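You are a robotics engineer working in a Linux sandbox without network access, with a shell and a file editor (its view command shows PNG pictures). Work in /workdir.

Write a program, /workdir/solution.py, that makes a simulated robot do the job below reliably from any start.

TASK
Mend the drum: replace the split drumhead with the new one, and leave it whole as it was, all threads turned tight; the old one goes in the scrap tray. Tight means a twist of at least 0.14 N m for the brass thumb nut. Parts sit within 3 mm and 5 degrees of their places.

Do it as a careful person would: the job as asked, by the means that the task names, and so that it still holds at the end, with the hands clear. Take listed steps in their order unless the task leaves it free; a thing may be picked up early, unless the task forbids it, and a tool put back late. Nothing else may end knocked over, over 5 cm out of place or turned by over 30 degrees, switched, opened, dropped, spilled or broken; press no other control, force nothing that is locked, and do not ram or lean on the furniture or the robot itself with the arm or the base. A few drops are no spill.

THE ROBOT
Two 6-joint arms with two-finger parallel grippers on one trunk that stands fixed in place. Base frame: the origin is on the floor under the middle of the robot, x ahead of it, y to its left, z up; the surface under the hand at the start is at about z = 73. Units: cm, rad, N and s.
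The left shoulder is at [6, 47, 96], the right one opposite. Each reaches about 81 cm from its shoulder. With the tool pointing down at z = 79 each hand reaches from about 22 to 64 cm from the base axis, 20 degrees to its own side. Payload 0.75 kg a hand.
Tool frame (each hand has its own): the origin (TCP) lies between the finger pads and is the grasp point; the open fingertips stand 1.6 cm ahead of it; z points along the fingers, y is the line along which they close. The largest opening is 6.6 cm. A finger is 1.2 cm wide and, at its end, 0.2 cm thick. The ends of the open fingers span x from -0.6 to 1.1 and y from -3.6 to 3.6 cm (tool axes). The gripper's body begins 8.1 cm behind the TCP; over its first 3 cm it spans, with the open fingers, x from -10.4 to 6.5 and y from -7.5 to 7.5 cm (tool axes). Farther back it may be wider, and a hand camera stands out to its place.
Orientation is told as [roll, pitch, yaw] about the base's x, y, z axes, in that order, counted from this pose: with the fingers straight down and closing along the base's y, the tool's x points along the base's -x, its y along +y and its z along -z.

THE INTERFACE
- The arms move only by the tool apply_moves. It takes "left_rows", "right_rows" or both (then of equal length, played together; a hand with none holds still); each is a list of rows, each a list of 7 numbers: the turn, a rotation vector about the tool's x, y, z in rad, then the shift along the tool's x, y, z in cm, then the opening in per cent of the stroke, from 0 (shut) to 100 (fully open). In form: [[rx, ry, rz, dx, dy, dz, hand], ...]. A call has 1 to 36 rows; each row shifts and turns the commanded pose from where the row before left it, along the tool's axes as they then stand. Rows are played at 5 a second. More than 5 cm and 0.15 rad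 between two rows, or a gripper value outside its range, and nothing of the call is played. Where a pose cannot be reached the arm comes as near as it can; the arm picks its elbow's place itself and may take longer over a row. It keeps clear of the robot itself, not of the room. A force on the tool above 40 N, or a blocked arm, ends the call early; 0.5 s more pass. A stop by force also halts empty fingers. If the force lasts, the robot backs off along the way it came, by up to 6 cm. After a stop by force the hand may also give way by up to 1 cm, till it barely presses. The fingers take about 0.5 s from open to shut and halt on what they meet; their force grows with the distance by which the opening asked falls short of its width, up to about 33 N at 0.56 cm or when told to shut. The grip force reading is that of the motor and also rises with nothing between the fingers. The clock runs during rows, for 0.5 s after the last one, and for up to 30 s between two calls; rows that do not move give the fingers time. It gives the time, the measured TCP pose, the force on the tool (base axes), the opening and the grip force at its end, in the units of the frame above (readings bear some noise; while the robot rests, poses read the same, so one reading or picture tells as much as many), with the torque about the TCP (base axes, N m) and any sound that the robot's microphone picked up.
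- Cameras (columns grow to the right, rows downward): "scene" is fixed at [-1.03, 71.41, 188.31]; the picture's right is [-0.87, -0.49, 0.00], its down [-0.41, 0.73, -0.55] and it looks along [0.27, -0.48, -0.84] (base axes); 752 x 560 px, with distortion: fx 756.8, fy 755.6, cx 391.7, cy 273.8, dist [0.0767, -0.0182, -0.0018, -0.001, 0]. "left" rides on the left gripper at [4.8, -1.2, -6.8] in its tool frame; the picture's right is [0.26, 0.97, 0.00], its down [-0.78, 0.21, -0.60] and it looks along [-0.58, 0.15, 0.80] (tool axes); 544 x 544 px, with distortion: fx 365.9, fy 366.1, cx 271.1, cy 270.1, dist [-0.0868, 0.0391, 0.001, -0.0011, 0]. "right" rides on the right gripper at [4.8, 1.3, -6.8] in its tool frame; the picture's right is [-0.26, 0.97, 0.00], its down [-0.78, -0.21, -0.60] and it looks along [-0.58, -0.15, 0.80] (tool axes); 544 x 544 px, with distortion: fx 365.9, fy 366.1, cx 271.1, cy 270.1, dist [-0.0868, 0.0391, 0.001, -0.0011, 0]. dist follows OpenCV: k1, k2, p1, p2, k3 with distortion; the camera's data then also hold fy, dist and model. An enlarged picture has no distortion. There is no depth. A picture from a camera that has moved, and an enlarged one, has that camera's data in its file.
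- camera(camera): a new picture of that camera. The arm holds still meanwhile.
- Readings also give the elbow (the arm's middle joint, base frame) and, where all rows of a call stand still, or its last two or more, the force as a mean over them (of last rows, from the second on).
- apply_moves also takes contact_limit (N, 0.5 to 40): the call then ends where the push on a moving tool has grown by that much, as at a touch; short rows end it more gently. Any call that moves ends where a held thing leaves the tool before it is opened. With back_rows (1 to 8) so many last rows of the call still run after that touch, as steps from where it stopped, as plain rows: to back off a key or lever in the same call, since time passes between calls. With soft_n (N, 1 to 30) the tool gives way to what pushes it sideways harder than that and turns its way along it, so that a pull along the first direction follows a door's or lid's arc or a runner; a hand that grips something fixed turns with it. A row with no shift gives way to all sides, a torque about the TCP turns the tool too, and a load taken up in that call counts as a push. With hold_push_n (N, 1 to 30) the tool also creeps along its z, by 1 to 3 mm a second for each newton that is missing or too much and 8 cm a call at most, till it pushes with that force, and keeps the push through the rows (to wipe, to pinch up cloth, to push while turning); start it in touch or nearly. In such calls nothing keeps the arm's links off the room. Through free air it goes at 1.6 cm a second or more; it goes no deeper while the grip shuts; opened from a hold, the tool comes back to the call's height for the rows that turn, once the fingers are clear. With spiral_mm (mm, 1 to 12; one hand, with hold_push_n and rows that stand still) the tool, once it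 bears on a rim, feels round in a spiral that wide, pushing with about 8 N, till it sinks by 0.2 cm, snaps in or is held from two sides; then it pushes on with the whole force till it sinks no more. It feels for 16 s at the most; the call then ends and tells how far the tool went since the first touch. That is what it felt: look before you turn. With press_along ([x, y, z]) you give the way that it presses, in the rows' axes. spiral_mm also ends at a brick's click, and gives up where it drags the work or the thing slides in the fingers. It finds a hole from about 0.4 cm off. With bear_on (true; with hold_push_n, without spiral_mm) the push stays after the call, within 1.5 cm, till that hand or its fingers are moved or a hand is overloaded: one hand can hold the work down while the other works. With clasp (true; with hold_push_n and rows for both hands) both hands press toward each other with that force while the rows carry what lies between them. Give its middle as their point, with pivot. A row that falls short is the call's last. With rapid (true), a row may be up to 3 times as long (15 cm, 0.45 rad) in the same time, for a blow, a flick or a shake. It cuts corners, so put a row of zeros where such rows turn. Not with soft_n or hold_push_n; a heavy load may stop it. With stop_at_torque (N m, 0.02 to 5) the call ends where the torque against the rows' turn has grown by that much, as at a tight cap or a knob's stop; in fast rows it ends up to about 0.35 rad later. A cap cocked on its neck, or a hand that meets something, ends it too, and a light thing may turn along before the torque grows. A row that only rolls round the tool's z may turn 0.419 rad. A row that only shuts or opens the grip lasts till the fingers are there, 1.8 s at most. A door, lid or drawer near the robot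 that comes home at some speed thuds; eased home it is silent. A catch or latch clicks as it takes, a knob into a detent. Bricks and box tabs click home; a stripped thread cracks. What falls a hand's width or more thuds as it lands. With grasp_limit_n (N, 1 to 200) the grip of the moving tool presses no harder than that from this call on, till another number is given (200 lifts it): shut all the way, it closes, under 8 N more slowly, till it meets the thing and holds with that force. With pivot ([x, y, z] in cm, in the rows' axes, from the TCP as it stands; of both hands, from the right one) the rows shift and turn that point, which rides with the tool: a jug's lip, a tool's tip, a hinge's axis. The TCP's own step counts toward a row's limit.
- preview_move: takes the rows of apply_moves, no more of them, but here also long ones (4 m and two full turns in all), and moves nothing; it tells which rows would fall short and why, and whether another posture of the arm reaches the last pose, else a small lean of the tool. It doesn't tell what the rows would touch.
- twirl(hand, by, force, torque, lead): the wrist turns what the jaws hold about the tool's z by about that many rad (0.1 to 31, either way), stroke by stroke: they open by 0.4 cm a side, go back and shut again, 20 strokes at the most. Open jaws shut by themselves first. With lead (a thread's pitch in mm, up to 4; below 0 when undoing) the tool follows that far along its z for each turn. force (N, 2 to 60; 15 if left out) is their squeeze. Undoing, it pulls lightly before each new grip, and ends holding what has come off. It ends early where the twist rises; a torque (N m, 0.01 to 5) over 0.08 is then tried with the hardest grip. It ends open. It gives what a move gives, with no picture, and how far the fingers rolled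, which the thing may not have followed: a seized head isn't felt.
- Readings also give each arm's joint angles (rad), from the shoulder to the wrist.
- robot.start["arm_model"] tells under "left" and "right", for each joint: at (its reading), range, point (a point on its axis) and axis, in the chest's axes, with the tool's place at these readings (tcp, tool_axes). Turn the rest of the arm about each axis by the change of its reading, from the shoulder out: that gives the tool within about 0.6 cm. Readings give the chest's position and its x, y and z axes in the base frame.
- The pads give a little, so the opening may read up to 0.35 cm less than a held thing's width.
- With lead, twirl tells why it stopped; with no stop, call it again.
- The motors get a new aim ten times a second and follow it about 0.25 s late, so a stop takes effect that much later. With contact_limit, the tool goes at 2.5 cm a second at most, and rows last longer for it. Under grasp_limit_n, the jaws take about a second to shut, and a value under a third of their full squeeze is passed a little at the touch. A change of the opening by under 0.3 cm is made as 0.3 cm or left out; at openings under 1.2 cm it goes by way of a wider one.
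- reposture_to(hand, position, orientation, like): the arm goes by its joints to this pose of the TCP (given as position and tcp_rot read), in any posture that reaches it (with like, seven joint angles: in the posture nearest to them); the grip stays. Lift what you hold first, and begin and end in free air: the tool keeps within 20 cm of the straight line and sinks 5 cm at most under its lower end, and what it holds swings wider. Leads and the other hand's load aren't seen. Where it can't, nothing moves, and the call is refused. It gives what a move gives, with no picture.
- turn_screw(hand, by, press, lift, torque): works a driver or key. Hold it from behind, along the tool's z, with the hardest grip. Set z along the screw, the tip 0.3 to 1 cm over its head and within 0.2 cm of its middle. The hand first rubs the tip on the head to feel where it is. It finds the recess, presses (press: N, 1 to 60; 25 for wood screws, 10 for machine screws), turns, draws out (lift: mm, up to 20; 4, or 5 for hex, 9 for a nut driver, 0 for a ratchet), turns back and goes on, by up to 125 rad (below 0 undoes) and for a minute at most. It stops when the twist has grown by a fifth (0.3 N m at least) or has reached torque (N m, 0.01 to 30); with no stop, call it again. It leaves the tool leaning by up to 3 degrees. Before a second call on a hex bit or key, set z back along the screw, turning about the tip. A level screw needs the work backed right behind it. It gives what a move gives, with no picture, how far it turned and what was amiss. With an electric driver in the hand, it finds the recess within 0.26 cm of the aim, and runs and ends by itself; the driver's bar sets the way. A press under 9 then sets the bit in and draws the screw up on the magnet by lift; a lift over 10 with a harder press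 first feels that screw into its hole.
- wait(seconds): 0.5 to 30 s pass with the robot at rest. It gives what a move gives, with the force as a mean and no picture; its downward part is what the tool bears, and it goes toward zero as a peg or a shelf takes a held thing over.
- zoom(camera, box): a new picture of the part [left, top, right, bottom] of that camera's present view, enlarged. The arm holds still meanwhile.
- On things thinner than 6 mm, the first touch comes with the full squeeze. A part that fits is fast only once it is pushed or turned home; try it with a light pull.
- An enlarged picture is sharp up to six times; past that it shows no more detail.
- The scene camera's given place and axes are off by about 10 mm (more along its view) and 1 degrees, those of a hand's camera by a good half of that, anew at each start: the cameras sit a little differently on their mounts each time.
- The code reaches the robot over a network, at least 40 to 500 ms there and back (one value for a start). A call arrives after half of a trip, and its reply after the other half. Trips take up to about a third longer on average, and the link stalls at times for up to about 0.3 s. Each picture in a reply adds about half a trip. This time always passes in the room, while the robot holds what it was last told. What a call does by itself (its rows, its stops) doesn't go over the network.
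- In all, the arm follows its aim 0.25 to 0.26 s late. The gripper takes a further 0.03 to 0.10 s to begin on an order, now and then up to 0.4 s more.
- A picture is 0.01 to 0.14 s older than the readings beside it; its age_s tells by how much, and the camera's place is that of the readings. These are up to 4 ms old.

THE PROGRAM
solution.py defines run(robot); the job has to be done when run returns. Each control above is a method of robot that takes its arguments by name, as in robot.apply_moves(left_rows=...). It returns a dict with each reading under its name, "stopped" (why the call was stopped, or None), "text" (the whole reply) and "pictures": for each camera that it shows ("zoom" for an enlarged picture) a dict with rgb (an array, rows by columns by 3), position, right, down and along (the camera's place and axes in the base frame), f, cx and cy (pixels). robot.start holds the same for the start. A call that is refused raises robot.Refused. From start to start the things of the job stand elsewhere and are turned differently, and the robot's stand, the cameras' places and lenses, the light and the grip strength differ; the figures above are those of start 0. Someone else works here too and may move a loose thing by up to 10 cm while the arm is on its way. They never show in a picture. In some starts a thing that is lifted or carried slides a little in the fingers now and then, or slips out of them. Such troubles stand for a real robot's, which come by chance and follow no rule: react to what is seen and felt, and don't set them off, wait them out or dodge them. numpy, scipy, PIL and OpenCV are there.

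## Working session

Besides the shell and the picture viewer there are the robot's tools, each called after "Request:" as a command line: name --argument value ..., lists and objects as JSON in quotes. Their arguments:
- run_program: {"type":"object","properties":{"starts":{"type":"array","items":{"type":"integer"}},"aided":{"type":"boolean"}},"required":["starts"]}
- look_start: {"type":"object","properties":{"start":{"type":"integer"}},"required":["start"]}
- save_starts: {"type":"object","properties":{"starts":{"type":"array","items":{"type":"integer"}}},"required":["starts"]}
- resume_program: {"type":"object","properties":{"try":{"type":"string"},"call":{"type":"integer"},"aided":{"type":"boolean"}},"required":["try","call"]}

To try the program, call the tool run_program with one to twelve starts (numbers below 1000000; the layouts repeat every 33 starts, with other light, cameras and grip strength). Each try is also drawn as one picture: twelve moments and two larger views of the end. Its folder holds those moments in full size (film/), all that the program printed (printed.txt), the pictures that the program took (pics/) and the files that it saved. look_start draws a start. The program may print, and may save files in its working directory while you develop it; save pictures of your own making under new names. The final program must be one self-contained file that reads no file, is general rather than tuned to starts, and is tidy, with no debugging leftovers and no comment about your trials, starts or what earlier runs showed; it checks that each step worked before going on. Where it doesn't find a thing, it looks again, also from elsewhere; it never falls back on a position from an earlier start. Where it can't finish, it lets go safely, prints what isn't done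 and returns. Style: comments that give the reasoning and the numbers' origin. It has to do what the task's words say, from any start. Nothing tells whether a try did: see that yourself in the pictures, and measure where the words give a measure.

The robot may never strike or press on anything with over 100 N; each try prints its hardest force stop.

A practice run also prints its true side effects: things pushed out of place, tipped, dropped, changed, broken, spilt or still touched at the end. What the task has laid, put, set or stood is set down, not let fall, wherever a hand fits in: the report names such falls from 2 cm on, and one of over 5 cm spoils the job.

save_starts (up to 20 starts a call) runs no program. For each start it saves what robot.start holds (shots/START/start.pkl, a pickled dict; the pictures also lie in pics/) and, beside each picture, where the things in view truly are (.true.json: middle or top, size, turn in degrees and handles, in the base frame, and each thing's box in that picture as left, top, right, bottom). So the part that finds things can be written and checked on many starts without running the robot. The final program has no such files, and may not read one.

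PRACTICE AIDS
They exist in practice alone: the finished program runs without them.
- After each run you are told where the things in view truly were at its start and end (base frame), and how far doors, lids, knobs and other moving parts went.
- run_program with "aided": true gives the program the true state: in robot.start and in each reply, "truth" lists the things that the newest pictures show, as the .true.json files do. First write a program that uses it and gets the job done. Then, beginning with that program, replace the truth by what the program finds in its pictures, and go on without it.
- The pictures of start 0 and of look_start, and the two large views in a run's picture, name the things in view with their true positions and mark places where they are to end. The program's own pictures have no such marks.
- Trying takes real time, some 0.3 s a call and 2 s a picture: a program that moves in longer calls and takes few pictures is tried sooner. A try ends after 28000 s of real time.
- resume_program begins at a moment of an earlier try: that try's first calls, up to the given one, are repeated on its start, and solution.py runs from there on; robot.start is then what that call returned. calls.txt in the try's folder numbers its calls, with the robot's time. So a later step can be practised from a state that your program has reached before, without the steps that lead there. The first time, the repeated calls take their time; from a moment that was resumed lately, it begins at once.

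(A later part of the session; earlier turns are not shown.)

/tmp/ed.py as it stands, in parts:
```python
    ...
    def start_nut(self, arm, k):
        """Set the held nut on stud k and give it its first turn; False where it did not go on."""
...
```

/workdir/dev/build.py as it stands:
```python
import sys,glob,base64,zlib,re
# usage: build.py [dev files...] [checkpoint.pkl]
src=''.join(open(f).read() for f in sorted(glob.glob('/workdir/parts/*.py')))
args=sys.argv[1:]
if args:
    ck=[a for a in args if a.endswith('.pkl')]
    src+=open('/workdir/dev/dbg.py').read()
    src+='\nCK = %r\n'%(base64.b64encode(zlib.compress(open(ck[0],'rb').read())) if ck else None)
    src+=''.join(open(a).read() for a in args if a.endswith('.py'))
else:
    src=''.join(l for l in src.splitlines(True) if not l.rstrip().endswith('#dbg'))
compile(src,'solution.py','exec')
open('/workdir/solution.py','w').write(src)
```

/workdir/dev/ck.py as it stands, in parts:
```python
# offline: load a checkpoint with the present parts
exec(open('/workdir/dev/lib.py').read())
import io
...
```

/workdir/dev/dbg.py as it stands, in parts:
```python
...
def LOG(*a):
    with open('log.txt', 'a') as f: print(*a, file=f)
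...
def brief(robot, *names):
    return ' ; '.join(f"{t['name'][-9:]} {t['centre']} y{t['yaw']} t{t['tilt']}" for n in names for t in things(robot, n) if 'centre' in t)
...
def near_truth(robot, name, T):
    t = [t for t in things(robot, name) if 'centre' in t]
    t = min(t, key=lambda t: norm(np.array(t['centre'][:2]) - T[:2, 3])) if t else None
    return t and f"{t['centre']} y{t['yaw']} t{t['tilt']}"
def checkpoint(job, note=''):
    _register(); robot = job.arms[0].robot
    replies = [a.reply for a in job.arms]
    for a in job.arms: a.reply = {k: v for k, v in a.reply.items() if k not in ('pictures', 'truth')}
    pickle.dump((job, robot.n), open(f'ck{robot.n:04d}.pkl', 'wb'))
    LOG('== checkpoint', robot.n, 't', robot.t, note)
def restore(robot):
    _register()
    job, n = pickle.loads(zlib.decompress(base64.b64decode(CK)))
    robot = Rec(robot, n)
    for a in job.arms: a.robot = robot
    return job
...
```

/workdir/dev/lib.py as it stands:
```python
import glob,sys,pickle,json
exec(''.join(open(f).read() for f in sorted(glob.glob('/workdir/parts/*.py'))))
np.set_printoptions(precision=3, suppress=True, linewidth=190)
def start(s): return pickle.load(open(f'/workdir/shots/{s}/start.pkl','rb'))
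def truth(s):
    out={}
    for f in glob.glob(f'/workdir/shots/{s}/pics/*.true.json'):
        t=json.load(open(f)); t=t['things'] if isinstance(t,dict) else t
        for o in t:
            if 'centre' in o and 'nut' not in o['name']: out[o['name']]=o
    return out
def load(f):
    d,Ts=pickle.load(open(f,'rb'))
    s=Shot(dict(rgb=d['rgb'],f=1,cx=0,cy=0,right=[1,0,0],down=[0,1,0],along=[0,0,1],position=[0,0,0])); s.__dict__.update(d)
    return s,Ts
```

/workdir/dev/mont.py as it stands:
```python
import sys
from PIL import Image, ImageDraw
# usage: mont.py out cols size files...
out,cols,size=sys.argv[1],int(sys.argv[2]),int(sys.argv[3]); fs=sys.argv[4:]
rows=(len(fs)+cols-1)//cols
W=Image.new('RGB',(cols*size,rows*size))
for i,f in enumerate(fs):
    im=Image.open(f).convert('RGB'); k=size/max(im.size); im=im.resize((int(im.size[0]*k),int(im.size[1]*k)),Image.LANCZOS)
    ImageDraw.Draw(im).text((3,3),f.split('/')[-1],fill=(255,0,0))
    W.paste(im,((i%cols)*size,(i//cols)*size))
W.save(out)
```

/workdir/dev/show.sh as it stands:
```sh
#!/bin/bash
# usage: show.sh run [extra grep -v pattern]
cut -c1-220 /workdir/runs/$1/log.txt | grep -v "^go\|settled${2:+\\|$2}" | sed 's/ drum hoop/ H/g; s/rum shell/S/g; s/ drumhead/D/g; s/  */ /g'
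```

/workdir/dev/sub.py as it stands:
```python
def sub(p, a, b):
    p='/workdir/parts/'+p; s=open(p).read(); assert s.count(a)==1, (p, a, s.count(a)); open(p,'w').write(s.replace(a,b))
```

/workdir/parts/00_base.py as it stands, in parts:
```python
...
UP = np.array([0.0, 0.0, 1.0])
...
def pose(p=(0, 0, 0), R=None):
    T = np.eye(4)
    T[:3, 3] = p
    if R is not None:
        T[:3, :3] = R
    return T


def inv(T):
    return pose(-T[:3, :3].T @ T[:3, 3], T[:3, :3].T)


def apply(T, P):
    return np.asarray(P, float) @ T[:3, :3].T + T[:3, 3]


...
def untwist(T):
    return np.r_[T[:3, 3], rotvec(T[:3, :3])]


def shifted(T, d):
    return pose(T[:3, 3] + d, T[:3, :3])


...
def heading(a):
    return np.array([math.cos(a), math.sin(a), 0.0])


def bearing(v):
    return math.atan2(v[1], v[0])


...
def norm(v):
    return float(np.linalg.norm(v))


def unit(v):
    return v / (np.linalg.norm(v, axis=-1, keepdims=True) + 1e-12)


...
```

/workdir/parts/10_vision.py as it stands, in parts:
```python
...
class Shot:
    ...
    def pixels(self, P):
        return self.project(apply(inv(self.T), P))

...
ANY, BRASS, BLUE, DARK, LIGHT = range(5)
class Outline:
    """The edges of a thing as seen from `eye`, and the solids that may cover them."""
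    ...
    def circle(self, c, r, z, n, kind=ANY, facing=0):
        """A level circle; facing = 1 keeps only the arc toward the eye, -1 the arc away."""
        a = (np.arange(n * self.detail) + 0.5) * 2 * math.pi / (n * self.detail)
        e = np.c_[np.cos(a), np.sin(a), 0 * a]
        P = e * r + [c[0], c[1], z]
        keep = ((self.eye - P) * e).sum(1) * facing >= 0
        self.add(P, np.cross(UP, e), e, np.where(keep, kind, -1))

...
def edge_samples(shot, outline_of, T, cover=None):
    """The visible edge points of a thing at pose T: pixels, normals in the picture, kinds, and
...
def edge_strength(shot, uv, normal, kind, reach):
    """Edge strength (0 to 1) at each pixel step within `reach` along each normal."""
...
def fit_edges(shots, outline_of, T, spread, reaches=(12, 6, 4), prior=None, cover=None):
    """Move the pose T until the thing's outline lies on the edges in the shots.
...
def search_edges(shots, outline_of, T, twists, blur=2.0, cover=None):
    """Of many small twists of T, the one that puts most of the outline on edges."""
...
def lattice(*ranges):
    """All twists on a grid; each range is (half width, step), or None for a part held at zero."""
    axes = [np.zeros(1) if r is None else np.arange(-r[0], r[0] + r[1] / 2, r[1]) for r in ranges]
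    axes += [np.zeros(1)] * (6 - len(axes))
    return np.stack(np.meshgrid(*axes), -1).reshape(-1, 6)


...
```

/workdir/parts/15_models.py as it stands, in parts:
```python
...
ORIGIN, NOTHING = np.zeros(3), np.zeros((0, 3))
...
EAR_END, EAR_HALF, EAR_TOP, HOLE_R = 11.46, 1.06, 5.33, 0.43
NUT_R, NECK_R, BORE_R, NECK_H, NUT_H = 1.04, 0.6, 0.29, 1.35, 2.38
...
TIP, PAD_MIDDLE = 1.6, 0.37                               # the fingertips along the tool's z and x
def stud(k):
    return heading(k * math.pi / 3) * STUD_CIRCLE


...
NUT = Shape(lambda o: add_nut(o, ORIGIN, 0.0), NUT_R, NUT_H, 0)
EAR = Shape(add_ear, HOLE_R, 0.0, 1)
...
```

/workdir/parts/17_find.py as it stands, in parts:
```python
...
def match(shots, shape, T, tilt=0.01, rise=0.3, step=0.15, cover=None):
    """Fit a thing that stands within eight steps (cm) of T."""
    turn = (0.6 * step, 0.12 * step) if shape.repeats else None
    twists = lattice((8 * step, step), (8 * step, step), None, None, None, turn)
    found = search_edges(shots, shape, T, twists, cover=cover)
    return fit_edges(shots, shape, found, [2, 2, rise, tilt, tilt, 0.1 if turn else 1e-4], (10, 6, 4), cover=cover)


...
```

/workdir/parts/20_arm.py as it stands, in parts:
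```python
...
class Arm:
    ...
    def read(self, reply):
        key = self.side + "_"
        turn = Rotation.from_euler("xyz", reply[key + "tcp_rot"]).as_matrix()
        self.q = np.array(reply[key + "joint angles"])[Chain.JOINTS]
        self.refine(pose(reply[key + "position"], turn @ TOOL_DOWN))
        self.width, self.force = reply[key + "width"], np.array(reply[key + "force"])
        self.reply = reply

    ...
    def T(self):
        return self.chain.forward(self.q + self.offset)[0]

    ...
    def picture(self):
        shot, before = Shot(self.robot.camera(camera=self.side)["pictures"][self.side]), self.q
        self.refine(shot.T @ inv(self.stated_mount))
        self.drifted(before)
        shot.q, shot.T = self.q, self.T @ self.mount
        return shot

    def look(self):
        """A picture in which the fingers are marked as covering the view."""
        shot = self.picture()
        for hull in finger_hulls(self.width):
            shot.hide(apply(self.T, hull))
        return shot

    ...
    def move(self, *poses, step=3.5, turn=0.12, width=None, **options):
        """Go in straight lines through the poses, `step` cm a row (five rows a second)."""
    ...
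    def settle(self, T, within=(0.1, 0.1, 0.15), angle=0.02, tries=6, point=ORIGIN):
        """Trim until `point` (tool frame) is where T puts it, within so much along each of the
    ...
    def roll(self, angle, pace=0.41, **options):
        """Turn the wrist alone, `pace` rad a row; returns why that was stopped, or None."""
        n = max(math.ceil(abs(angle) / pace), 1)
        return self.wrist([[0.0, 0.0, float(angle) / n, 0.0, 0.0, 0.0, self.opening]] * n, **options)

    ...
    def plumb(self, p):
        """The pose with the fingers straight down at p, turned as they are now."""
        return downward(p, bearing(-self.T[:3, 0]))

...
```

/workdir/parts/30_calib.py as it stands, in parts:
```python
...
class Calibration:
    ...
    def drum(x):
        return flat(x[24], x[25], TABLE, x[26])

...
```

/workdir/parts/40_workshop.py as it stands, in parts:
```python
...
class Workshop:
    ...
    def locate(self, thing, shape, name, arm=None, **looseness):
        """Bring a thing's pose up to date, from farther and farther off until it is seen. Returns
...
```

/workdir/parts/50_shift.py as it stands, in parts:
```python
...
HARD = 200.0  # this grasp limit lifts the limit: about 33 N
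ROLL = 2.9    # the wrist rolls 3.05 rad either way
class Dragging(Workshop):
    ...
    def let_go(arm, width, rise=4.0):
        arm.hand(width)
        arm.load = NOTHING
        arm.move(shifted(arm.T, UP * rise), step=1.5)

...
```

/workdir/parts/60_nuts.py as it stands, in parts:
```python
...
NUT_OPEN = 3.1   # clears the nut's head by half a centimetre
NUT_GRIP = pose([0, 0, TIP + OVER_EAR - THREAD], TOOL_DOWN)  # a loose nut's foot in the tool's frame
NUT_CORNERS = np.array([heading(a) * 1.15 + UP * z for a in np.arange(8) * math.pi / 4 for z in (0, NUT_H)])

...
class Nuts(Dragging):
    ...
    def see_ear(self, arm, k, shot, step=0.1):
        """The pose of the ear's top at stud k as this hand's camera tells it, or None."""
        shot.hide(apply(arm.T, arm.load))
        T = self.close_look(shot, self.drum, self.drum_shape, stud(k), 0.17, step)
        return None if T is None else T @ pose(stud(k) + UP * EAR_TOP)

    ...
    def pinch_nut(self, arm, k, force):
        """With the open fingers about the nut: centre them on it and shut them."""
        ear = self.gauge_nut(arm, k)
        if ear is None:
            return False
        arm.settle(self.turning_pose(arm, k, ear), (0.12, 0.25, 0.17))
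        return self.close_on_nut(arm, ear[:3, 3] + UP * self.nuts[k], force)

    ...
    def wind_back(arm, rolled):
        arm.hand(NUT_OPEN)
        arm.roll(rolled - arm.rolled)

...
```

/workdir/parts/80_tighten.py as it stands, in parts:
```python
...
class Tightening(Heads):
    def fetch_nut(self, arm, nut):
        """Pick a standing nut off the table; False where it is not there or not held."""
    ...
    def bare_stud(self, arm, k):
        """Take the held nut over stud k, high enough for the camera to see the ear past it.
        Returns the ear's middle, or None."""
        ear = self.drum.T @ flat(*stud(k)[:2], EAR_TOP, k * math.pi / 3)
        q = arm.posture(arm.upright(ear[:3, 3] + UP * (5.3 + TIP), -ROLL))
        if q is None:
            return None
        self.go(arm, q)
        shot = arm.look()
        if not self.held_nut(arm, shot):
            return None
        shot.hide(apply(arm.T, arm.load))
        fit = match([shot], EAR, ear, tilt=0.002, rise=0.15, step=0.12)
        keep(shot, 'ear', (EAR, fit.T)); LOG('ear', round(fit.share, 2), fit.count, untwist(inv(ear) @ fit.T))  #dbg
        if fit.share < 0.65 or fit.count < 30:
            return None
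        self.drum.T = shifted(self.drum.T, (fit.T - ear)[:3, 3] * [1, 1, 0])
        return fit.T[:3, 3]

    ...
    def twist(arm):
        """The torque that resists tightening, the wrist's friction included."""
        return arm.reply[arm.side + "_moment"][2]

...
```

```bash
cd /workdir && for r in 020_start11 020_start3 020_start24; do echo $r; grep -h '####\|break\|spin' runs/$r/log.txt | cut -c1-150 | tr '\n' ' ' | sed 's/####/\n/g; s/  */ /g' | cut -c1-170; echo; done; grep -h ' nut [0-5] ' runs/020_start11/log.txt | awk '{print $2,$6,$(NF-9),$(NF-8),$(NF-7),$(NF-6)}' | tail -15; ls dev/exp*.py; grep -l 'stop_at_torque' dev/*.py
```

```text
020_start11

 nut 3 right break [-0.14, 0.17, -0.12] spin True [-0.029 0.018 0. 0. 0. -0.001] rum shell [47.5, -3.8, 76.2] y-132.0 t0 
 nut 4 right break [-0.16, 0.09, -0.05] spin True [-0.037 -0.008 0. 0. 0. 0.005] rum shell [47.1, -3.4, 76.2] y-126.0 t0 
 nut 2 left break [0.35, -0.01, -0.11] spin True [ 0.032 -0.014 0. 0. 0. 0.008] rum shell [47.3, -3.4, 76.2] y-126.0 t0 
 nut 1 right break [-0.17, 0.3, -0.04] spin True [-0.049 0.061 0. 0. 0. -0.008] rum shell [45.2, -1.2, 76.2] y7.0 t0 
 nut 0 left break [0.27, -0.08, -0.23] spin True [ 0.135 -0.446 0. 0. 0. 0.065] rum shell [44.9, -0.7, 76.2] y12.0 t0 
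 nut 5 left break [0.01, 0.06, -0.15] spin True [-0.291 -0.033 0. 0. 0. 0.045] rum shell [44.9, -0.7, 76.2] y14.0 t0 

020_start3

 nut 4 right break [-0.12, 0.4, -0.14] spin True [-0.031 -0.041 0. 0. 0. -0.004] rum shell [44.0, -7.5, 76.2] y-86.0 t0 
 nut 3 right break [0.2, 0.13, -0.26] spin True [-0.06 -0.16 0. 0. 0. 0.001] rum shell [44.2, -8.1, 76.2] y-88.0 t0 
 nut 5 right break [0.0, 0.3, -0.11] spin True [-0.115 -0. 0. 0. 0. 0.01 ] rum shell [44.2, -8.0, 76.2] y-89.0 t0 
 nut 2 right break [-0.34, 0.2, -0.01] spin True [-0.104 -0.025 0. 0. 0. -0.014] rum shell [41.1, -3.7, 76.2] y-8.0 t0 

020_start24

 nut 2 left break [0.14, 0.13, -0.1] spin True [0.053 0.03 0. 0. 0. 0.006] rum shell [49.3, 8.2, 76.2] y-81.0 t0 
 nut 3 left break [0.16, -0.21, -0.14] spin True [ 0.044 0.009 0. 0. 0. -0.003] rum shell [49.2, 8.3, 76.2] y-79.0 t0 
 nut 1 left break [0.1, -0.12, -0.22] spin True [ 0.057 -0.119 0. 0. 0. 0.023] rum shell [48.9, 8.3, 76.2] y-77.0 t0 

dev/exp1.py
dev/exp2.py
dev/exp3.py
dev/exp4.py
dev/exp5.py
dev/exp6.py
dev/exp7.py
dev/exp8.py
dev/exp9.py
dev/expu.py
dev/exp4.pyawk: cmd. line:1: (FILENAME=- FNR=1) fatal: attempt to access field -5
```

```bash
cd /workdir && python3 dev/mont.py /tmp/m.png 3 520 runs/034_start11/k006_ear.jpg runs/034_start11/k013_close.jpg runs/034_start11/k020_close.jpg runs/034_start11/k025_ear.jpg runs/034_start11/k026_close.jpg runs/034_start11/k027_close.jpg
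```

```text
(no output)
```

View /tmp/m.png

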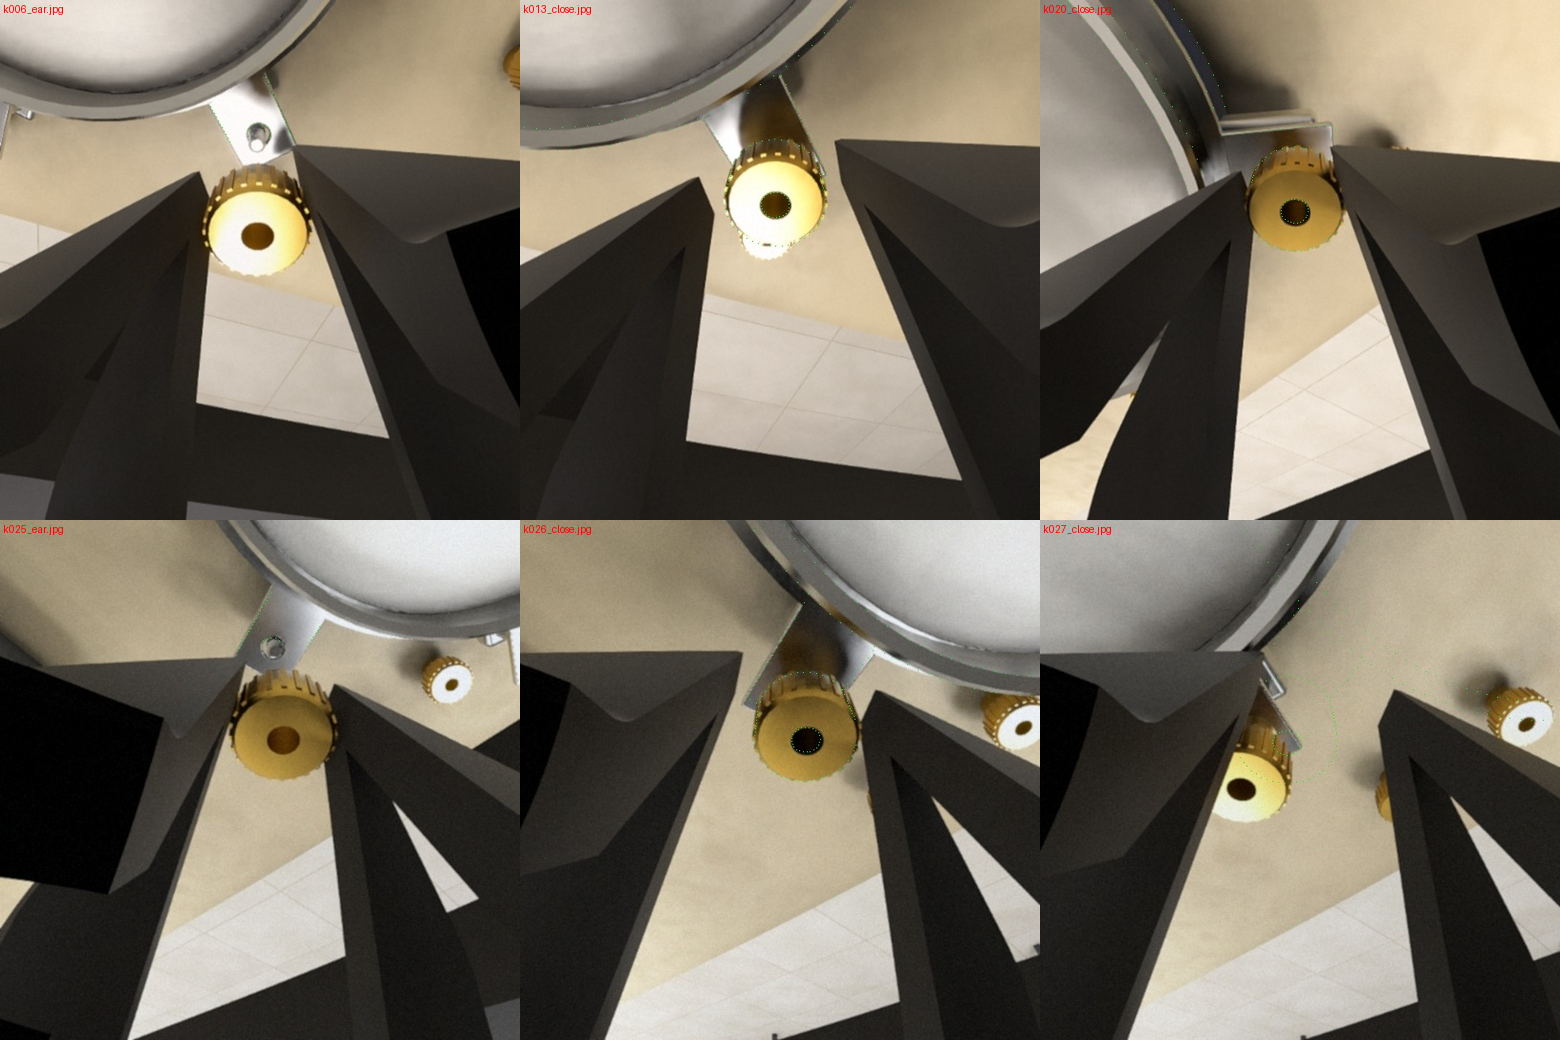

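```bash
cd /workdir && grep -h '   nut [0-5] \|####' runs/020_start11/log.txt | sed 's/.*lift/lift/; s/in tool \[[^]]*\]//' | awk '/####/{printf "\n%s: ", $3; next}{printf "%s/%s/%s ", $2,$5,$6}'; echo; cat dev/exp4.py; sed -n 1,200p runs/034_start11/log.txt | tail -4 | cut -c1-200; tail -12 runs/034_start11/calls.txt | cut -c1-150
```

```text
3: 0.006/79.5]/y-132.0 0.099/79.6]/y-160.0 0.196/79.7]/y169.0 0.29/79.8]/y140.0 0.383/79.9]/y110.0 0.478/80.0]/y80.0 0.571/80.1]/y51.0 
4: 0.002/79.5]/y-127.0 0.093/79.6]/y-155.0 0.191/79.7]/y176.0 0.287/79.8]/y147.0 0.379/79.9]/y120.0 0.473/80.0]/y91.0 0.559/80.1]/y63.0 
2: 0.008/79.5]/y-126.0 0.098/79.6]/y-154.0 0.195/79.7]/y177.0 0.29/79.8]/y147.0 0.395/79.9]/y119.0 0.492/80.0]/y93.0 0.588/80.1]/y66.0 
1: 0.022/79.5]/y7.0 0.129/79.6]/y-20.0 0.235/79.7]/y-47.0 0.333/79.8]/y-75.0 0.431/79.9]/y-103.0 0.546/80.0]/y-132.0 0.604/80.1]/y-177.0 
0: 0.004/79.5]/y8.0 0.102/79.6]/y-23.0 0.202/79.7]/y-52.0 0.297/79.8]/y-83.0 0.39/79.9]/y-113.0 0.481/80.0]/y-144.0 0.573/80.0]/y-173.0 
5: 0.01/79.5]/y11.0 0.107/79.6]/y-16.0 0.203/79.7]/y-45.0 0.301/79.8]/y-73.0 0.402/79.9]/y-102.0 0.501/79.9]/y-132.0 0.6/80.0]/y-162.0 
def run(robot):
    robot, (L, R, drum) = restore(robot); L.robot = R.robot = robot
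    k = min(range(6), key=lambda k: R.distance(apply(drum, stud(k))))
    G = pose(apply(drum, stud(k) + UP * (7.0 + TIP)), R.T[:3,:3])
    def tr(box=[220, 130, 340, 250]):
        keep(L.look(box), 'twl'); LOG('      ', brief(robot, 'shell'), [(t['centre'], t['yaw'], t['tilt']) for t in things(robot, 'nut') if norm(np.array(t['centre'][:2]) - G[:2, 3]) < 4])
    T0 = R.T
    keep(R.look(), 'own')
    R.move(shifted(T0, UP * 1.5), step=.3); LOG('lifted', st(R, G)); tr([200, 150, 360, 310]); keep(R.look(), 'own')
    checkpoint(robot, (L, R, drum))
    R.move(shifted(T0, UP * .8), step=.3); LOG(R.settle(shifted(T0, UP * .8)), st(R, G))
    R.move(shifted(T0, UP * -.2), step=.15); LOG('down', st(R, G)); tr()
    for i in range(8):
        if i: R.hand(0, 15); LOG('grip  ', st(R, G))
        r = spin(R, 2.9 - R.q[5], **({'stop_at_torque': 0.12} if i > 4 else {})); LOG('turned', st(R, G), r['stopped']); tr()
        if r['stopped']: break
        R.hand(3.2); LOG('open  ', st(R, G))
        spin(R, -2.9 - R.q[5]); LOG('back  ', st(R, G))
        if i == 4: checkpoint(robot, (L, R, drum))
    R.hand(3.2); spin(R, -1.5 - R.q[5])
    checkpoint(robot, (L, R, drum))
    R.hand(0, 200)
    for i in range(20):
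        spin(R, .04); LOG(st(R, G))
        if i % 4 == 3: tr()
   settled 0 [-0.454  0.222 -0.73  -0.021 -0.427  0.   ]
   call 630 apply_moves | stopped in row 6 (left hand): the held thing left the tool; the commanded pose is now the measured one | stopped in row 6 (left hand): the held thing left the tool; the comma
run 0.496 stopped in row 6 (left hand): the held thing left the tool; the commanded pose is now the measured one -0.97 -0.03 0.08 drum hoop [44.5, -1.6, 79.3] y7.0 t3
[27] close 0.27 141 [ 1.155  0.478 -0.064  0.001  0.    -0.119]
622 1255.3 s apply_moves
623 1255.8 s camera
624 1257.8 s apply_moves
625 1262.9 s apply_moves
626 1264.2 s apply_moves
627 1267.7 s apply_moves
628 1268.0 s camera
629 1270.2 s apply_moves
630 1273.2 s apply_moves
631 1274.9 s apply_moves
632 1276.7 s apply_moves
633 1277.1 s camera
```

```bash
cd /workdir && cat > dev/e22.py <<'E'
class Job(Tightening): pass
def run(robot):
    job = restore(robot); robot = job.arms[0].robot
    job.locate(job.drum, job.drum_shape, 'drum')
    k, arm = 1, job.arms[1]
    assert job.fetch_nut(arm, job.parked[k][1]) and job.start_nut(arm, k)
    while True:
        assert job.pinch_nut(arm, k, 25)
        if job.nuts[k] < 0.13: break
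        arm.roll(ROLL - arm.rolled, stop_at_torque=0.07); job.nuts[k] -= 0.092
        job.wind_back(arm, -ROLL)
    for s in range(4):
        for i in range(11):
            arm.roll(0.5); t = job.twist(arm); before = job.drum.T
            job.see_ear(arm, k, arm.look(), 0.06)
            along = -bearing((inv(before) @ job.drum.T)[:3, 0])
            LOG('   turn', s, i, t, round(along, 3), near_truth(robot, 'nut', arm.T), brief(robot, 'hoop', 'shell'))
            if along > 0.1: return job.let_go(arm, NUT_OPEN)
        job.wind_back(arm, -ROLL); job.nuts[k] -= .087
        assert job.pinch_nut(arm, k, HARD)
    job.let_go(arm, NUT_OPEN)
E
python3 dev/build.py dev/e22.py runs/020_start11/ck0408.pkl
```

```text
(no output)
```

Request:
resume_program --try "020_start11" --call 408 --aided true

```text
start 11: the program crashed; ended at 867 s after 22 calls; force stops 0; side effects: none; picture: runs/035_start11/film.png
truly, at the start (base frame, cm): blue drum shell middle [47.5, -3.8, 76.2], turned -132.0 degrees; drum hoop middle [47.5, -3.8, 79.0], turned -132.0 degrees; new drumhead middle [47.0, -32.1, 77.5], turned -92.0 degrees; brass thumb nut middle [45.4, -14.0, 79.5], turned -132.0 degrees; brass thumb nut middle [55.3, -10.8, 79.5], turned -132.0 degrees; brass thumb nut middle [57.4, -0.6, 79.5], turned -132.0 degrees; brass thumb nut middle [49.6, 6.3, 79.5], turned -132.0 degrees; brass thumb nut middle [39.8, 3.1, 79.5], turned -132.0 degrees; brass thumb nut middle [37.6, -7.1, 79.5], turned -132.0 degrees; split drumhead middle [47.5, -3.8, 78.0], turned -132.0 degrees; drum scrap top [55.7, 29.8, 73.4], turned -92.0 degrees
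truly, at the end (base frame, cm): blue drum shell middle [44.9, -0.6, 76.2], turned 14.0 degrees; drum hoop middle [44.9, -0.6, 78.9], turned 13.0 degrees; new drumhead middle [47.0, -32.1, 77.5], turned -92.0 degrees; brass thumb nut middle [43.1, 14.6, 74.2], turned 7.0 degrees; brass thumb nut middle [32.9, 10.2, 74.2], turned 85.0 degrees; brass thumb nut middle [37.1, -7.8, 80.5], turned -117.0 degrees; brass thumb nut middle [33.0, 4.1, 74.2], turned -41.0 degrees; brass thumb nut middle [32.6, -10.0, 74.2], turned -96.0 degrees; split drumhead middle [44.9, -0.6, 78.0], turned 13.0 degrees; drum scrap top [55.7, 29.8, 73.4], turned -92.0 degrees; drum leaflet middle [79.4, -10.2, 86.3], turned -100.0 degrees; scrap tray middle [55.7, 29.8, 74.4], turned -92.0 degrees
Traceback (most recent call last):
  File "solution.py", line 2039, in run
    assert job.fetch_nut(arm, job.parked[k][1]) and job.start_nut(arm, k)
           ^^^^^^^^^^^^^^^^^^^^^^^^^^^^^^^^^^^^^^^^^^^^^^^^^^^^^^^^^^^^^^
AssertionError
```

```bash
cd /workdir && dev/show.sh 035_start11 '] close' | cut -c1-150 | tail -n +6
```

```text
over stud [0.108 0.085 1.27 ] [1.7 1.9 3.3] [37.2, -7.8, 80.5] y-115.0 t0 S [44.9, -0.6, 76.2] y14.0 t0
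on stud [0.121 0.089 0.955] [-0.5 -0.4 9.2] [37.1, -7.8, 80.5] y-116.0 t5
```

```bash
cd /workdir && dev/show.sh 035_start11 | cut -c1-150 | head -9; python3 - <<'E'
exec(open('/workdir/dev/lib.py').read())
out=[]
for f in ('035_start11/k006_ear','034_start11/k006_ear','034_start11/k025_ear'):
    s,(T,)=load(f'runs/{f}.pkl'); c=s.pixels(T[:3,3]).astype(int); x0,y0=c[0]-50,c[1]-55
    im=cv2.resize(s.rgb[y0:y0+100,x0:x0+100,::-1],None,fx=5,fy=5,interpolation=cv2.INTER_CUBIC)
    for u in edge_samples(s,EAR,T)[0]: cv2.circle(im,tuple(int(v) for v in (u-[x0,y0]+.5)*5),2,(0,255,0),-1)
    out.append(im)
cv2.imwrite('/tmp/m.png',np.hstack(out))
E
```

```text
[1] locate drum 0.93 274 [-0.188 -0.049 -0.088 -0.002 0.001 0.002]
[2] close 0.8 88 [ 0.15 0.174 0.157 0.001 -0. -0. ]
[3] close 0.69 88 [ 0.005 0.06 0.192 0.002 -0. 0. ]
[4] held 0.26 58 [ 0.002 -0. 2.527] [0.004 0.07 0.163]
fetched 2.11 [35.6, -14.7, 77.1] y74.0 t0
[5] held 0.53 57 [ 0.002 -0. 2.527] [0. 0.074 0.28 ]
[6] ear 0.98 44 [-0.096 -0.098 -0.059 0. 0. -0.008]
over stud [0.108 0.085 1.27 ] [1.7 1.9 3.3] [37.2, -7.8, 80.5] y-115.0 t0 S [44.9, -0.6, 76.2] y14.0 t0
on stud [0.121 0.089 0.955] [-0.5 -0.4 9.2] [37.1, -7.8, 80.5] y-116.0 t5
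```

View /tmp/m.png

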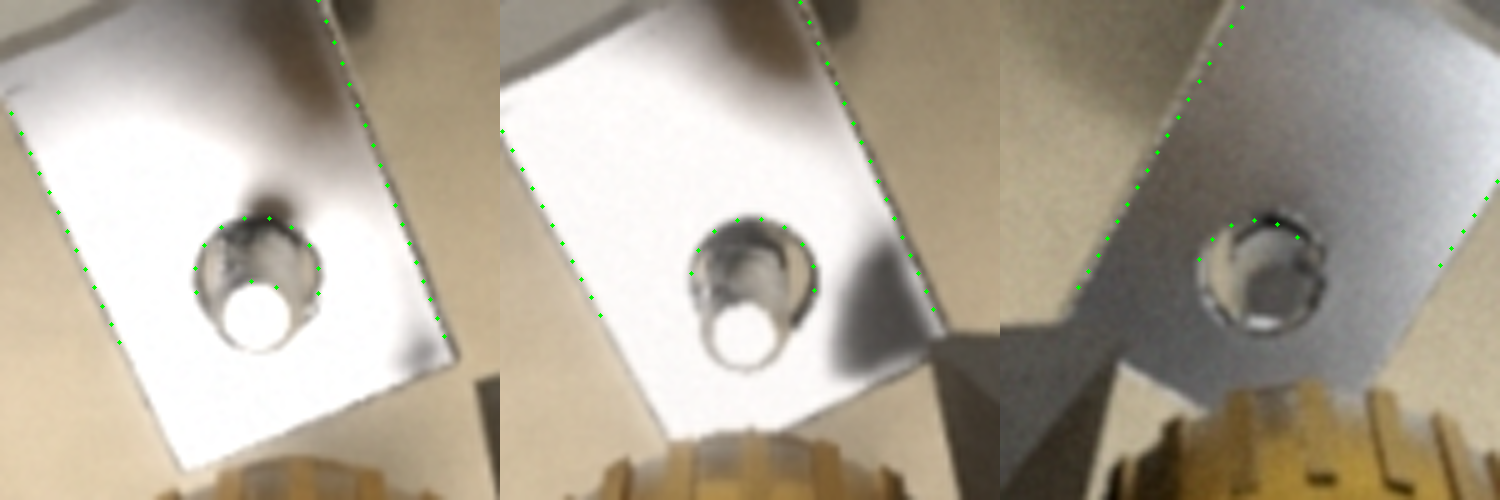

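```bash
cd /workdir && cat > /tmp/ed.py <<'E'
exec(open('/workdir/dev/sub.py').read())
sub('60_nuts.py',"NUT_CORNERS = np.array([heading(a) * 1.15 + UP * z for a in np.arange(8) * math.pi / 4 for z in (0, NUT_H)])",
"""NUT_CORNERS = np.array([heading(a) * r + UP * z for a in np.arange(12) * math.pi / 6
                        for r, z in ((NECK_R, 0), (NUT_R, NECK_H), (NUT_R, NUT_H))])""")
sub('80_tighten.py',"UP * (5.3 + TIP), -ROLL))","UP * (5.3 + TIP), -ROLL) @ pose([-0.6, 0, 0]))")
E
python3 /tmp/ed.py; python3 - <<'E'
s=open('/workdir/dev/e22.py').read()
s=s.replace("    assert job.fetch_nut(arm, job.parked[k][1]) and job.start_nut(arm, k)\n","""    assert job.fetch_nut(arm, job.parked[k][1])
    for d in ((0,0),(.2,0),(-.2,0),(0,.2),(0,-.2),(.4,0),(-.4,0),(0,.4),(0,-.4),(0,0),(0,0),(0,0)):
        ear = job.bare_stud(arm, k)
        G = arm.plumb(ear) @ pose(-arm.nut); H = G @ pose([*d, 0])
        arm.move(shifted(H, UP * 2.2), step=1.0); arm.move(shifted(H, UP * 1.4), step=0.3)
        arm.settle(shifted(H, UP * 1.4), (0.06, 0.06, 0.2), point=arm.nut)
        arm.move(shifted(H, UP * .55), step=0.2, touching=True)
        a = untwist(inv(G) @ arm.T)[:3]
        arm.roll(2.5); b = (arm.T[:3, 3] - G[:3, 3]); arm.picture()
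        LOG('TRY', d, a, b, arm.force, near_truth(robot, 'nut', arm.T), brief(robot, 'shell'))
        if d == (0, 0) and b[2] < .8 and getattr(job, 'n', 0) > 8: break
        job.n = getattr(job, 'n', 0) + 1
        arm.roll(-2.62); arm.move(shifted(arm.T, UP * 2), step=.3)
    job.nuts[k], arm.load = .55, NOTHING; job.wind_back(arm, -ROLL); checkpoint(job, 'started')
""")
open('/workdir/dev/e22.py','w').write(s)
E
python3 dev/build.py dev/e22.py runs/020_start11/ck0408.pkl
```

```text
(no output)
```

Request:
resume_program --try "020_start11" --call 408 --aided true

```text
start 11: the program crashed; ended at 878 s after 30 calls; force stops 0; side effects: none; picture: runs/036_start11/film.png
truly, at the start (base frame, cm): blue drum shell middle [47.5, -3.8, 76.2], turned -132.0 degrees; drum hoop middle [47.5, -3.8, 79.0], turned -132.0 degrees; new drumhead middle [47.0, -32.1, 77.5], turned -92.0 degrees; brass thumb nut middle [45.4, -14.0, 79.5], turned -132.0 degrees; brass thumb nut middle [55.3, -10.8, 79.5], turned -132.0 degrees; brass thumb nut middle [57.4, -0.6, 79.5], turned -132.0 degrees; brass thumb nut middle [49.6, 6.3, 79.5], turned -132.0 degrees; brass thumb nut middle [39.8, 3.1, 79.5], turned -132.0 degrees; brass thumb nut middle [37.6, -7.1, 79.5], turned -132.0 degrees; split drumhead middle [47.5, -3.8, 78.0], turned -132.0 degrees; drum scrap top [55.7, 29.8, 73.4], turned -92.0 degrees
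truly, at the end (base frame, cm): blue drum shell middle [44.9, -0.6, 76.2], turned 14.0 degrees; drum hoop middle [44.9, -0.6, 78.9], turned 14.0 degrees; new drumhead middle [47.0, -32.1, 77.5], turned -92.0 degrees; brass thumb nut middle [43.1, 14.6, 74.2], turned 7.0 degrees; brass thumb nut middle [32.9, 10.2, 74.2], turned 85.0 degrees; brass thumb nut middle [29.9, -11.5, 74.2], turned -152.0 degrees; brass thumb nut middle [33.0, 4.1, 74.2], turned -41.0 degrees; brass thumb nut middle [31.3, -9.8, 74.2], turned -143.0 degrees; split drumhead middle [44.9, -0.6, 78.0], turned 14.0 degrees; drum scrap top [55.7, 29.8, 73.4], turned -92.0 degrees; drum leaflet middle [79.4, -10.2, 86.3], turned -100.0 degrees; scrap tray middle [55.7, 29.8, 74.4], turned -92.0 degrees
Traceback (most recent call last):
  File "solution.py", line 2052, in run
    arm.roll(-2.62); arm.move(shifted(arm.T, UP * 2), step=.3)
                     ~~~~~~~~^^^^^^^^^^^^^^^^^^^^^^^^^^^^^^^^^
  File "solution.py", line 843, in move
    raise Trouble(f"the {self.side} hand cannot reach {poses[-1][:3, 3].round(1)}")
<run_path>.Trouble: the right hand cannot reach [37.7 -8.3 82.9]
```

```bash
cd /workdir && dev/show.sh 036_start11 '] close' | cut -c1-150 | tail -n +3
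```

```text
fetched 2.11 [35.6, -14.7, 77.1] y74.0 t0
[5] held 0.63 57 [ 0.002 -0. 2.527] [0. 0.074 0.278]
[6] ear 0.95 83 [-0.093 -0.086 -0.063 -0. 0. 0.003]
 call 435 apply_moves | stopped in row 3 (right hand): the held thing left the tool; the commanded pose is now the measured one | stopped in row 3 (ri
TRY (0, 0) [-0.474 0.31 -0.425] [-0.064 -0.679 0.434] [0.3 1. 0. ] [31.3, -9.8, 74.2] y-143.0 t0 S [44.9, -0.6, 76.2] y14.0 t0
```

```bash
cd /workdir && cat > dev/t15.py <<'E'
exec(open('/workdir/dev/lib.py').read())
data=[]
for run in ('020_start11','020_start3','020_start24'):
    for f in sorted(glob.glob(f'runs/{run}/k*_close.pkl'))[::3]:
        s,(T,)=load(f)
        if abs(T[2,3]-73)>.6: continue
        ears=[T@pose(stud(k)+UP*EAR_TOP) for k in range(6)]
        X=[apply(inv(s.T),e[:3,3]) for e in ears]; k=int(np.argmin([norm(x-[0,0,11]) for x in X]))
        if norm(X[k]-[0,0,11])>2: continue
        n=search_edges([s],NUT,ears[k]@pose(UP*.3),lattice(None,None,(.5,.02)))
        a=fit_edges([s],NUT,n,[.01,.01,.3,.002,.002,1e-4],(6,4))
        if a.share<.65: continue
        b=fit_edges([s],NUT,a.T,[.5,.5,.5,.002,.002,1e-4],(6,4,4))
        ray=unit(apply(a.T,UP*2)-s.T[:3,3]); d=b.T[:3,3]-a.T[:3,3]
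        data.append((run,s,a.T,d@ray,norm(d-ray*(d@ray)),a.share,b.share))
for run in ('020_start11','020_start3','020_start24'):
    x=np.array([d[3:] for d in data if d[0]==run]); print(run,len(x),x.mean(0),x.std(0))
pickle.dump([(d[1].__dict__,d[2]) for d in data],open('/tmp/nuts.pkl','wb'))
out=[]
for d in data[::len(data)//4][:4]:
    s,T=d[1],d[2]; c=s.pixels(apply(T,UP*2)).astype(int); x0,y0=c[0]-70,c[1]-80
    im=cv2.resize(s.rgb[y0:y0+140,x0:x0+140,::-1],None,fx=3,fy=3,interpolation=cv2.INTER_CUBIC)
    for u in edge_samples(s,NUT,T)[0]: cv2.circle(im,tuple(int(v) for v in (u-[x0,y0]+.5)*3),1,(0,255,0),-1)
    out.append(im)
out2=[]
for f in ('036_start11/k003_close','036_start11/k004_held','036_start11/k005_held','034_start11/k023_held'):
    s,(T,)=load(f'runs/{f}.pkl'); c=s.pixels(apply(T,UP*2)).astype(int); x0,y0=c[0]-70,c[1]-80
    im=cv2.resize(s.rgb[y0:y0+140,x0:x0+140,::-1],None,fx=3,fy=3,interpolation=cv2.INTER_CUBIC)
    for u in edge_samples(s,NUT,T)[0]: cv2.circle(im,tuple(int(v) for v in (u-[x0,y0]+.5)*3),1,(0,255,0),-1)
    out2.append(im); print(f,apply(inv(s.T),T[:3,3]))
cv2.imwrite('/tmp/m.png',np.vstack([np.hstack(out),np.hstack(out2)]))
E
python3 dev/t15.py
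```

```text
020_start11 0 nan nan
020_start3 0 nan nan
020_start24 7 [-0.111  0.008  0.886  0.924] [0.12  0.007 0.037 0.034]
036_start11/k003_close [-0.047 -1.634  8.519]
036_start11/k004_held [-0.046 -1.98   8.67 ]
036_start11/k005_held [-0.042 -1.914  8.575]
034_start11/k023_held [ 0.473 -2.254  8.847]/workdir/dev/t15.py:17: RuntimeWarning: Mean of empty slice.
  x=np.array([d[3:] for d in data if d[0]==run]); print(run,len(x),x.mean(0),x.std(0))
numpy/_core/_methods.py:144: RuntimeWarning: invalid value encountered in scalar divide
  ret = ret.dtype.type(ret / rcount)
numpy/_core/_methods.py:222: RuntimeWarning: Degrees of freedom <= 0 for slice
  ret = _var(a, axis=axis, dtype=dtype, out=out, ddof=ddof,
numpy/_core/_methods.py:180: RuntimeWarning: invalid value encountered in divide
  arrmean = um.true_divide(arrmean, div, out=arrmean,
numpy/_core/_methods.py:214: RuntimeWarning: invalid value encountered in scalar divide
  ret = ret.dtype.type(ret / rcount)
```

```bash
cd /workdir && sed -i 's/\[0,0,11\]/[0,-2,9]/g' dev/t15.py && python3 dev/t15.py 2>&1 | head -3
```

```text
/workdir/dev/t15.py:17: RuntimeWarning: Mean of empty slice.
  x=np.array([d[3:] for d in data if d[0]==run]); print(run,len(x),x.mean(0),x.std(0))
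numpy/_core/_methods.py:144: RuntimeWarning: invalid value encountered in scalar divide
```

```bash
cd /workdir && python3 - <<'E' 2>&1 | head -20
exec(open('/workdir/dev/lib.py').read())
for f in sorted(glob.glob('runs/020_start11/k*_close.pkl'))[3:7]:
    s,(T,)=load(f)
    X=[apply(inv(s.T)@T,stud(k)+UP*EAR_TOP) for k in range(6)]
    print(f,T[:3,3],min(X,key=norm))
E
```

```text
runs/020_start11/k004_close.pkl [47.629 -3.205 72.98 ] [-0.019 -2.558  8.895]
runs/020_start11/k005_close.pkl [47.458 -3.132 72.979] [-0.11  -2.406  8.94 ]
runs/020_start11/k006_close.pkl [47.479 -3.11  72.995] [-0.151 -2.409  9.346]
runs/020_start11/k007_close.pkl [47.461 -3.118 72.969] [-0.201 -2.457  9.212]
```

```bash
cd /workdir && python3 dev/t15.py 2>/dev/null; ls runs/020_start3/*close.pkl | wc -l
```

```text
020_start11 12 [-0.086  0.01   0.748  0.785] [0.066 0.006 0.044 0.04 ]
020_start3 8 [-0.084  0.01   0.717  0.777] [0.046 0.003 0.019 0.043]
020_start24 0 nan nan
036_start11/k003_close [-0.047 -1.634  8.519]
036_start11/k004_held [-0.046 -1.98   8.67 ]
036_start11/k005_held [-0.042 -1.914  8.575]
034_start11/k023_held [ 0.473 -2.254  8.847]
39
```

View /tmp/m.png

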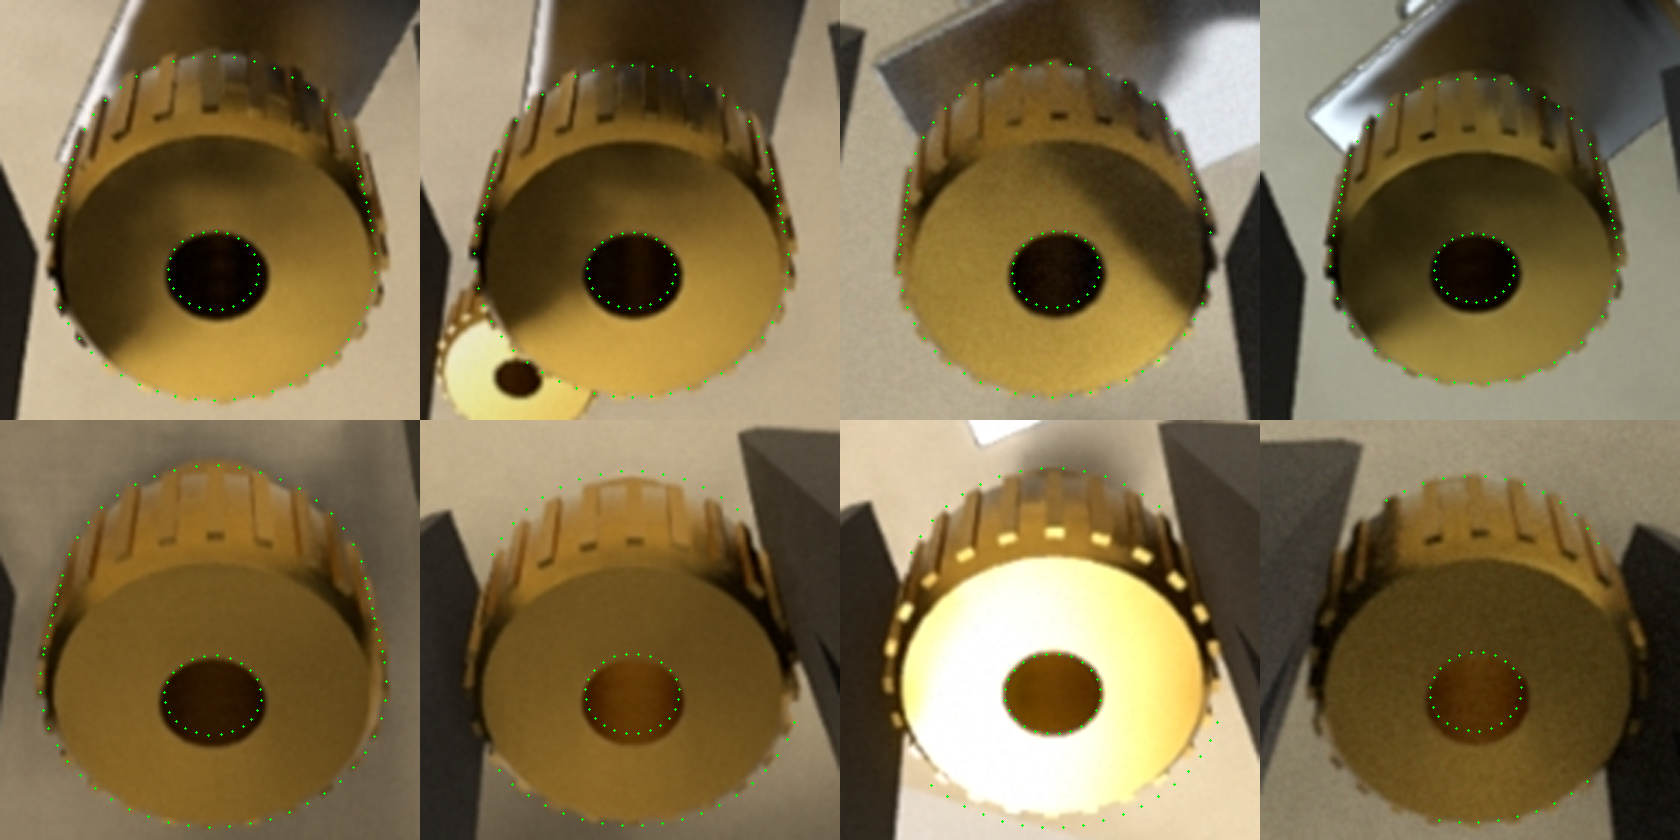

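```bash
cd /workdir && cat > dev/t16.py <<'E'
exec(open('/workdir/dev/lib.py').read())
import re
data=[]
for run in ('020_start11','020_start3','020_start24'):
    L=open(f'runs/{run}/log.txt').read().split('\n')
    for i,l in enumerate(L):
        m=re.match(r'   nut (\d) .* lift (\S+)',l)
        if m:
            n=int(re.match(r'\[(\d+)\]',L[i-1]).group(1)); s,(T,)=load(f'runs/{run}/k{n:03d}_close.pkl')
            data.append((s,T@pose(stud(int(m.group(1)))+UP*EAR_TOP),float(m.group(2))))
zero=[d for d in data if d[2]<.04]; print(len(data),len(zero))
def score(r,z,kind,facing):
    def sh(eye):
        o=Outline(eye); o.circle(ORIGIN,r,z,24,kind,facing); return o
    t=0
    for s,T,_ in zero:
        uv,n,k,J=edge_samples(s,sh,T); t+=(edge_strength(s,uv,n,k,0)**2).mean()
    return t/len(zero)
for name,rs,zs,kind,facing in (('bore',np.arange(.27,.36,.01),np.arange(2.3,2.56,.02),DARK,0),('top',np.arange(.9,1.02,.01),np.arange(2.3,2.56,.02),ANY,0),('far',np.arange(.92,1.08,.01),[2.42],BRASS,-1),('near',np.arange(.96,1.1,.02),np.arange(1.2,1.6,.03),ANY,1)):
    S=np.array([[score(r,z,kind,facing) for z in zs] for r in rs]); i,j=np.unravel_index(S.argmax(),S.shape); print(name,round(rs[i],3),round(zs[j],3),S.max().round(3), S.max(1).round(2))
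pickle.dump([({a:b for a,b in s.__dict__.items()},T,l) for s,T,l in data[::2]],open('/tmp/nuts.pkl','wb'))
E
python3 dev/t16.py
```

```text
86 12
bore 0.31 2.46 0.774 [0.44 0.58 0.69 0.75 0.77 0.77 0.75 0.7  0.61]
top 0.97 2.48 0.545 [0.29 0.32 0.36 0.4  0.44 0.49 0.53 0.54 0.54 0.52 0.48 0.46]
far 1.02 2.42 0.424 [0.1  0.13 0.17 0.21 0.25 0.3  0.34 0.37 0.4  0.42 0.42 0.41 0.39 0.36 0.32 0.28 0.23]
near 1.06 1.35 0.512 [0.37 0.38 0.45 0.49 0.5  0.51 0.5  0.49]
```

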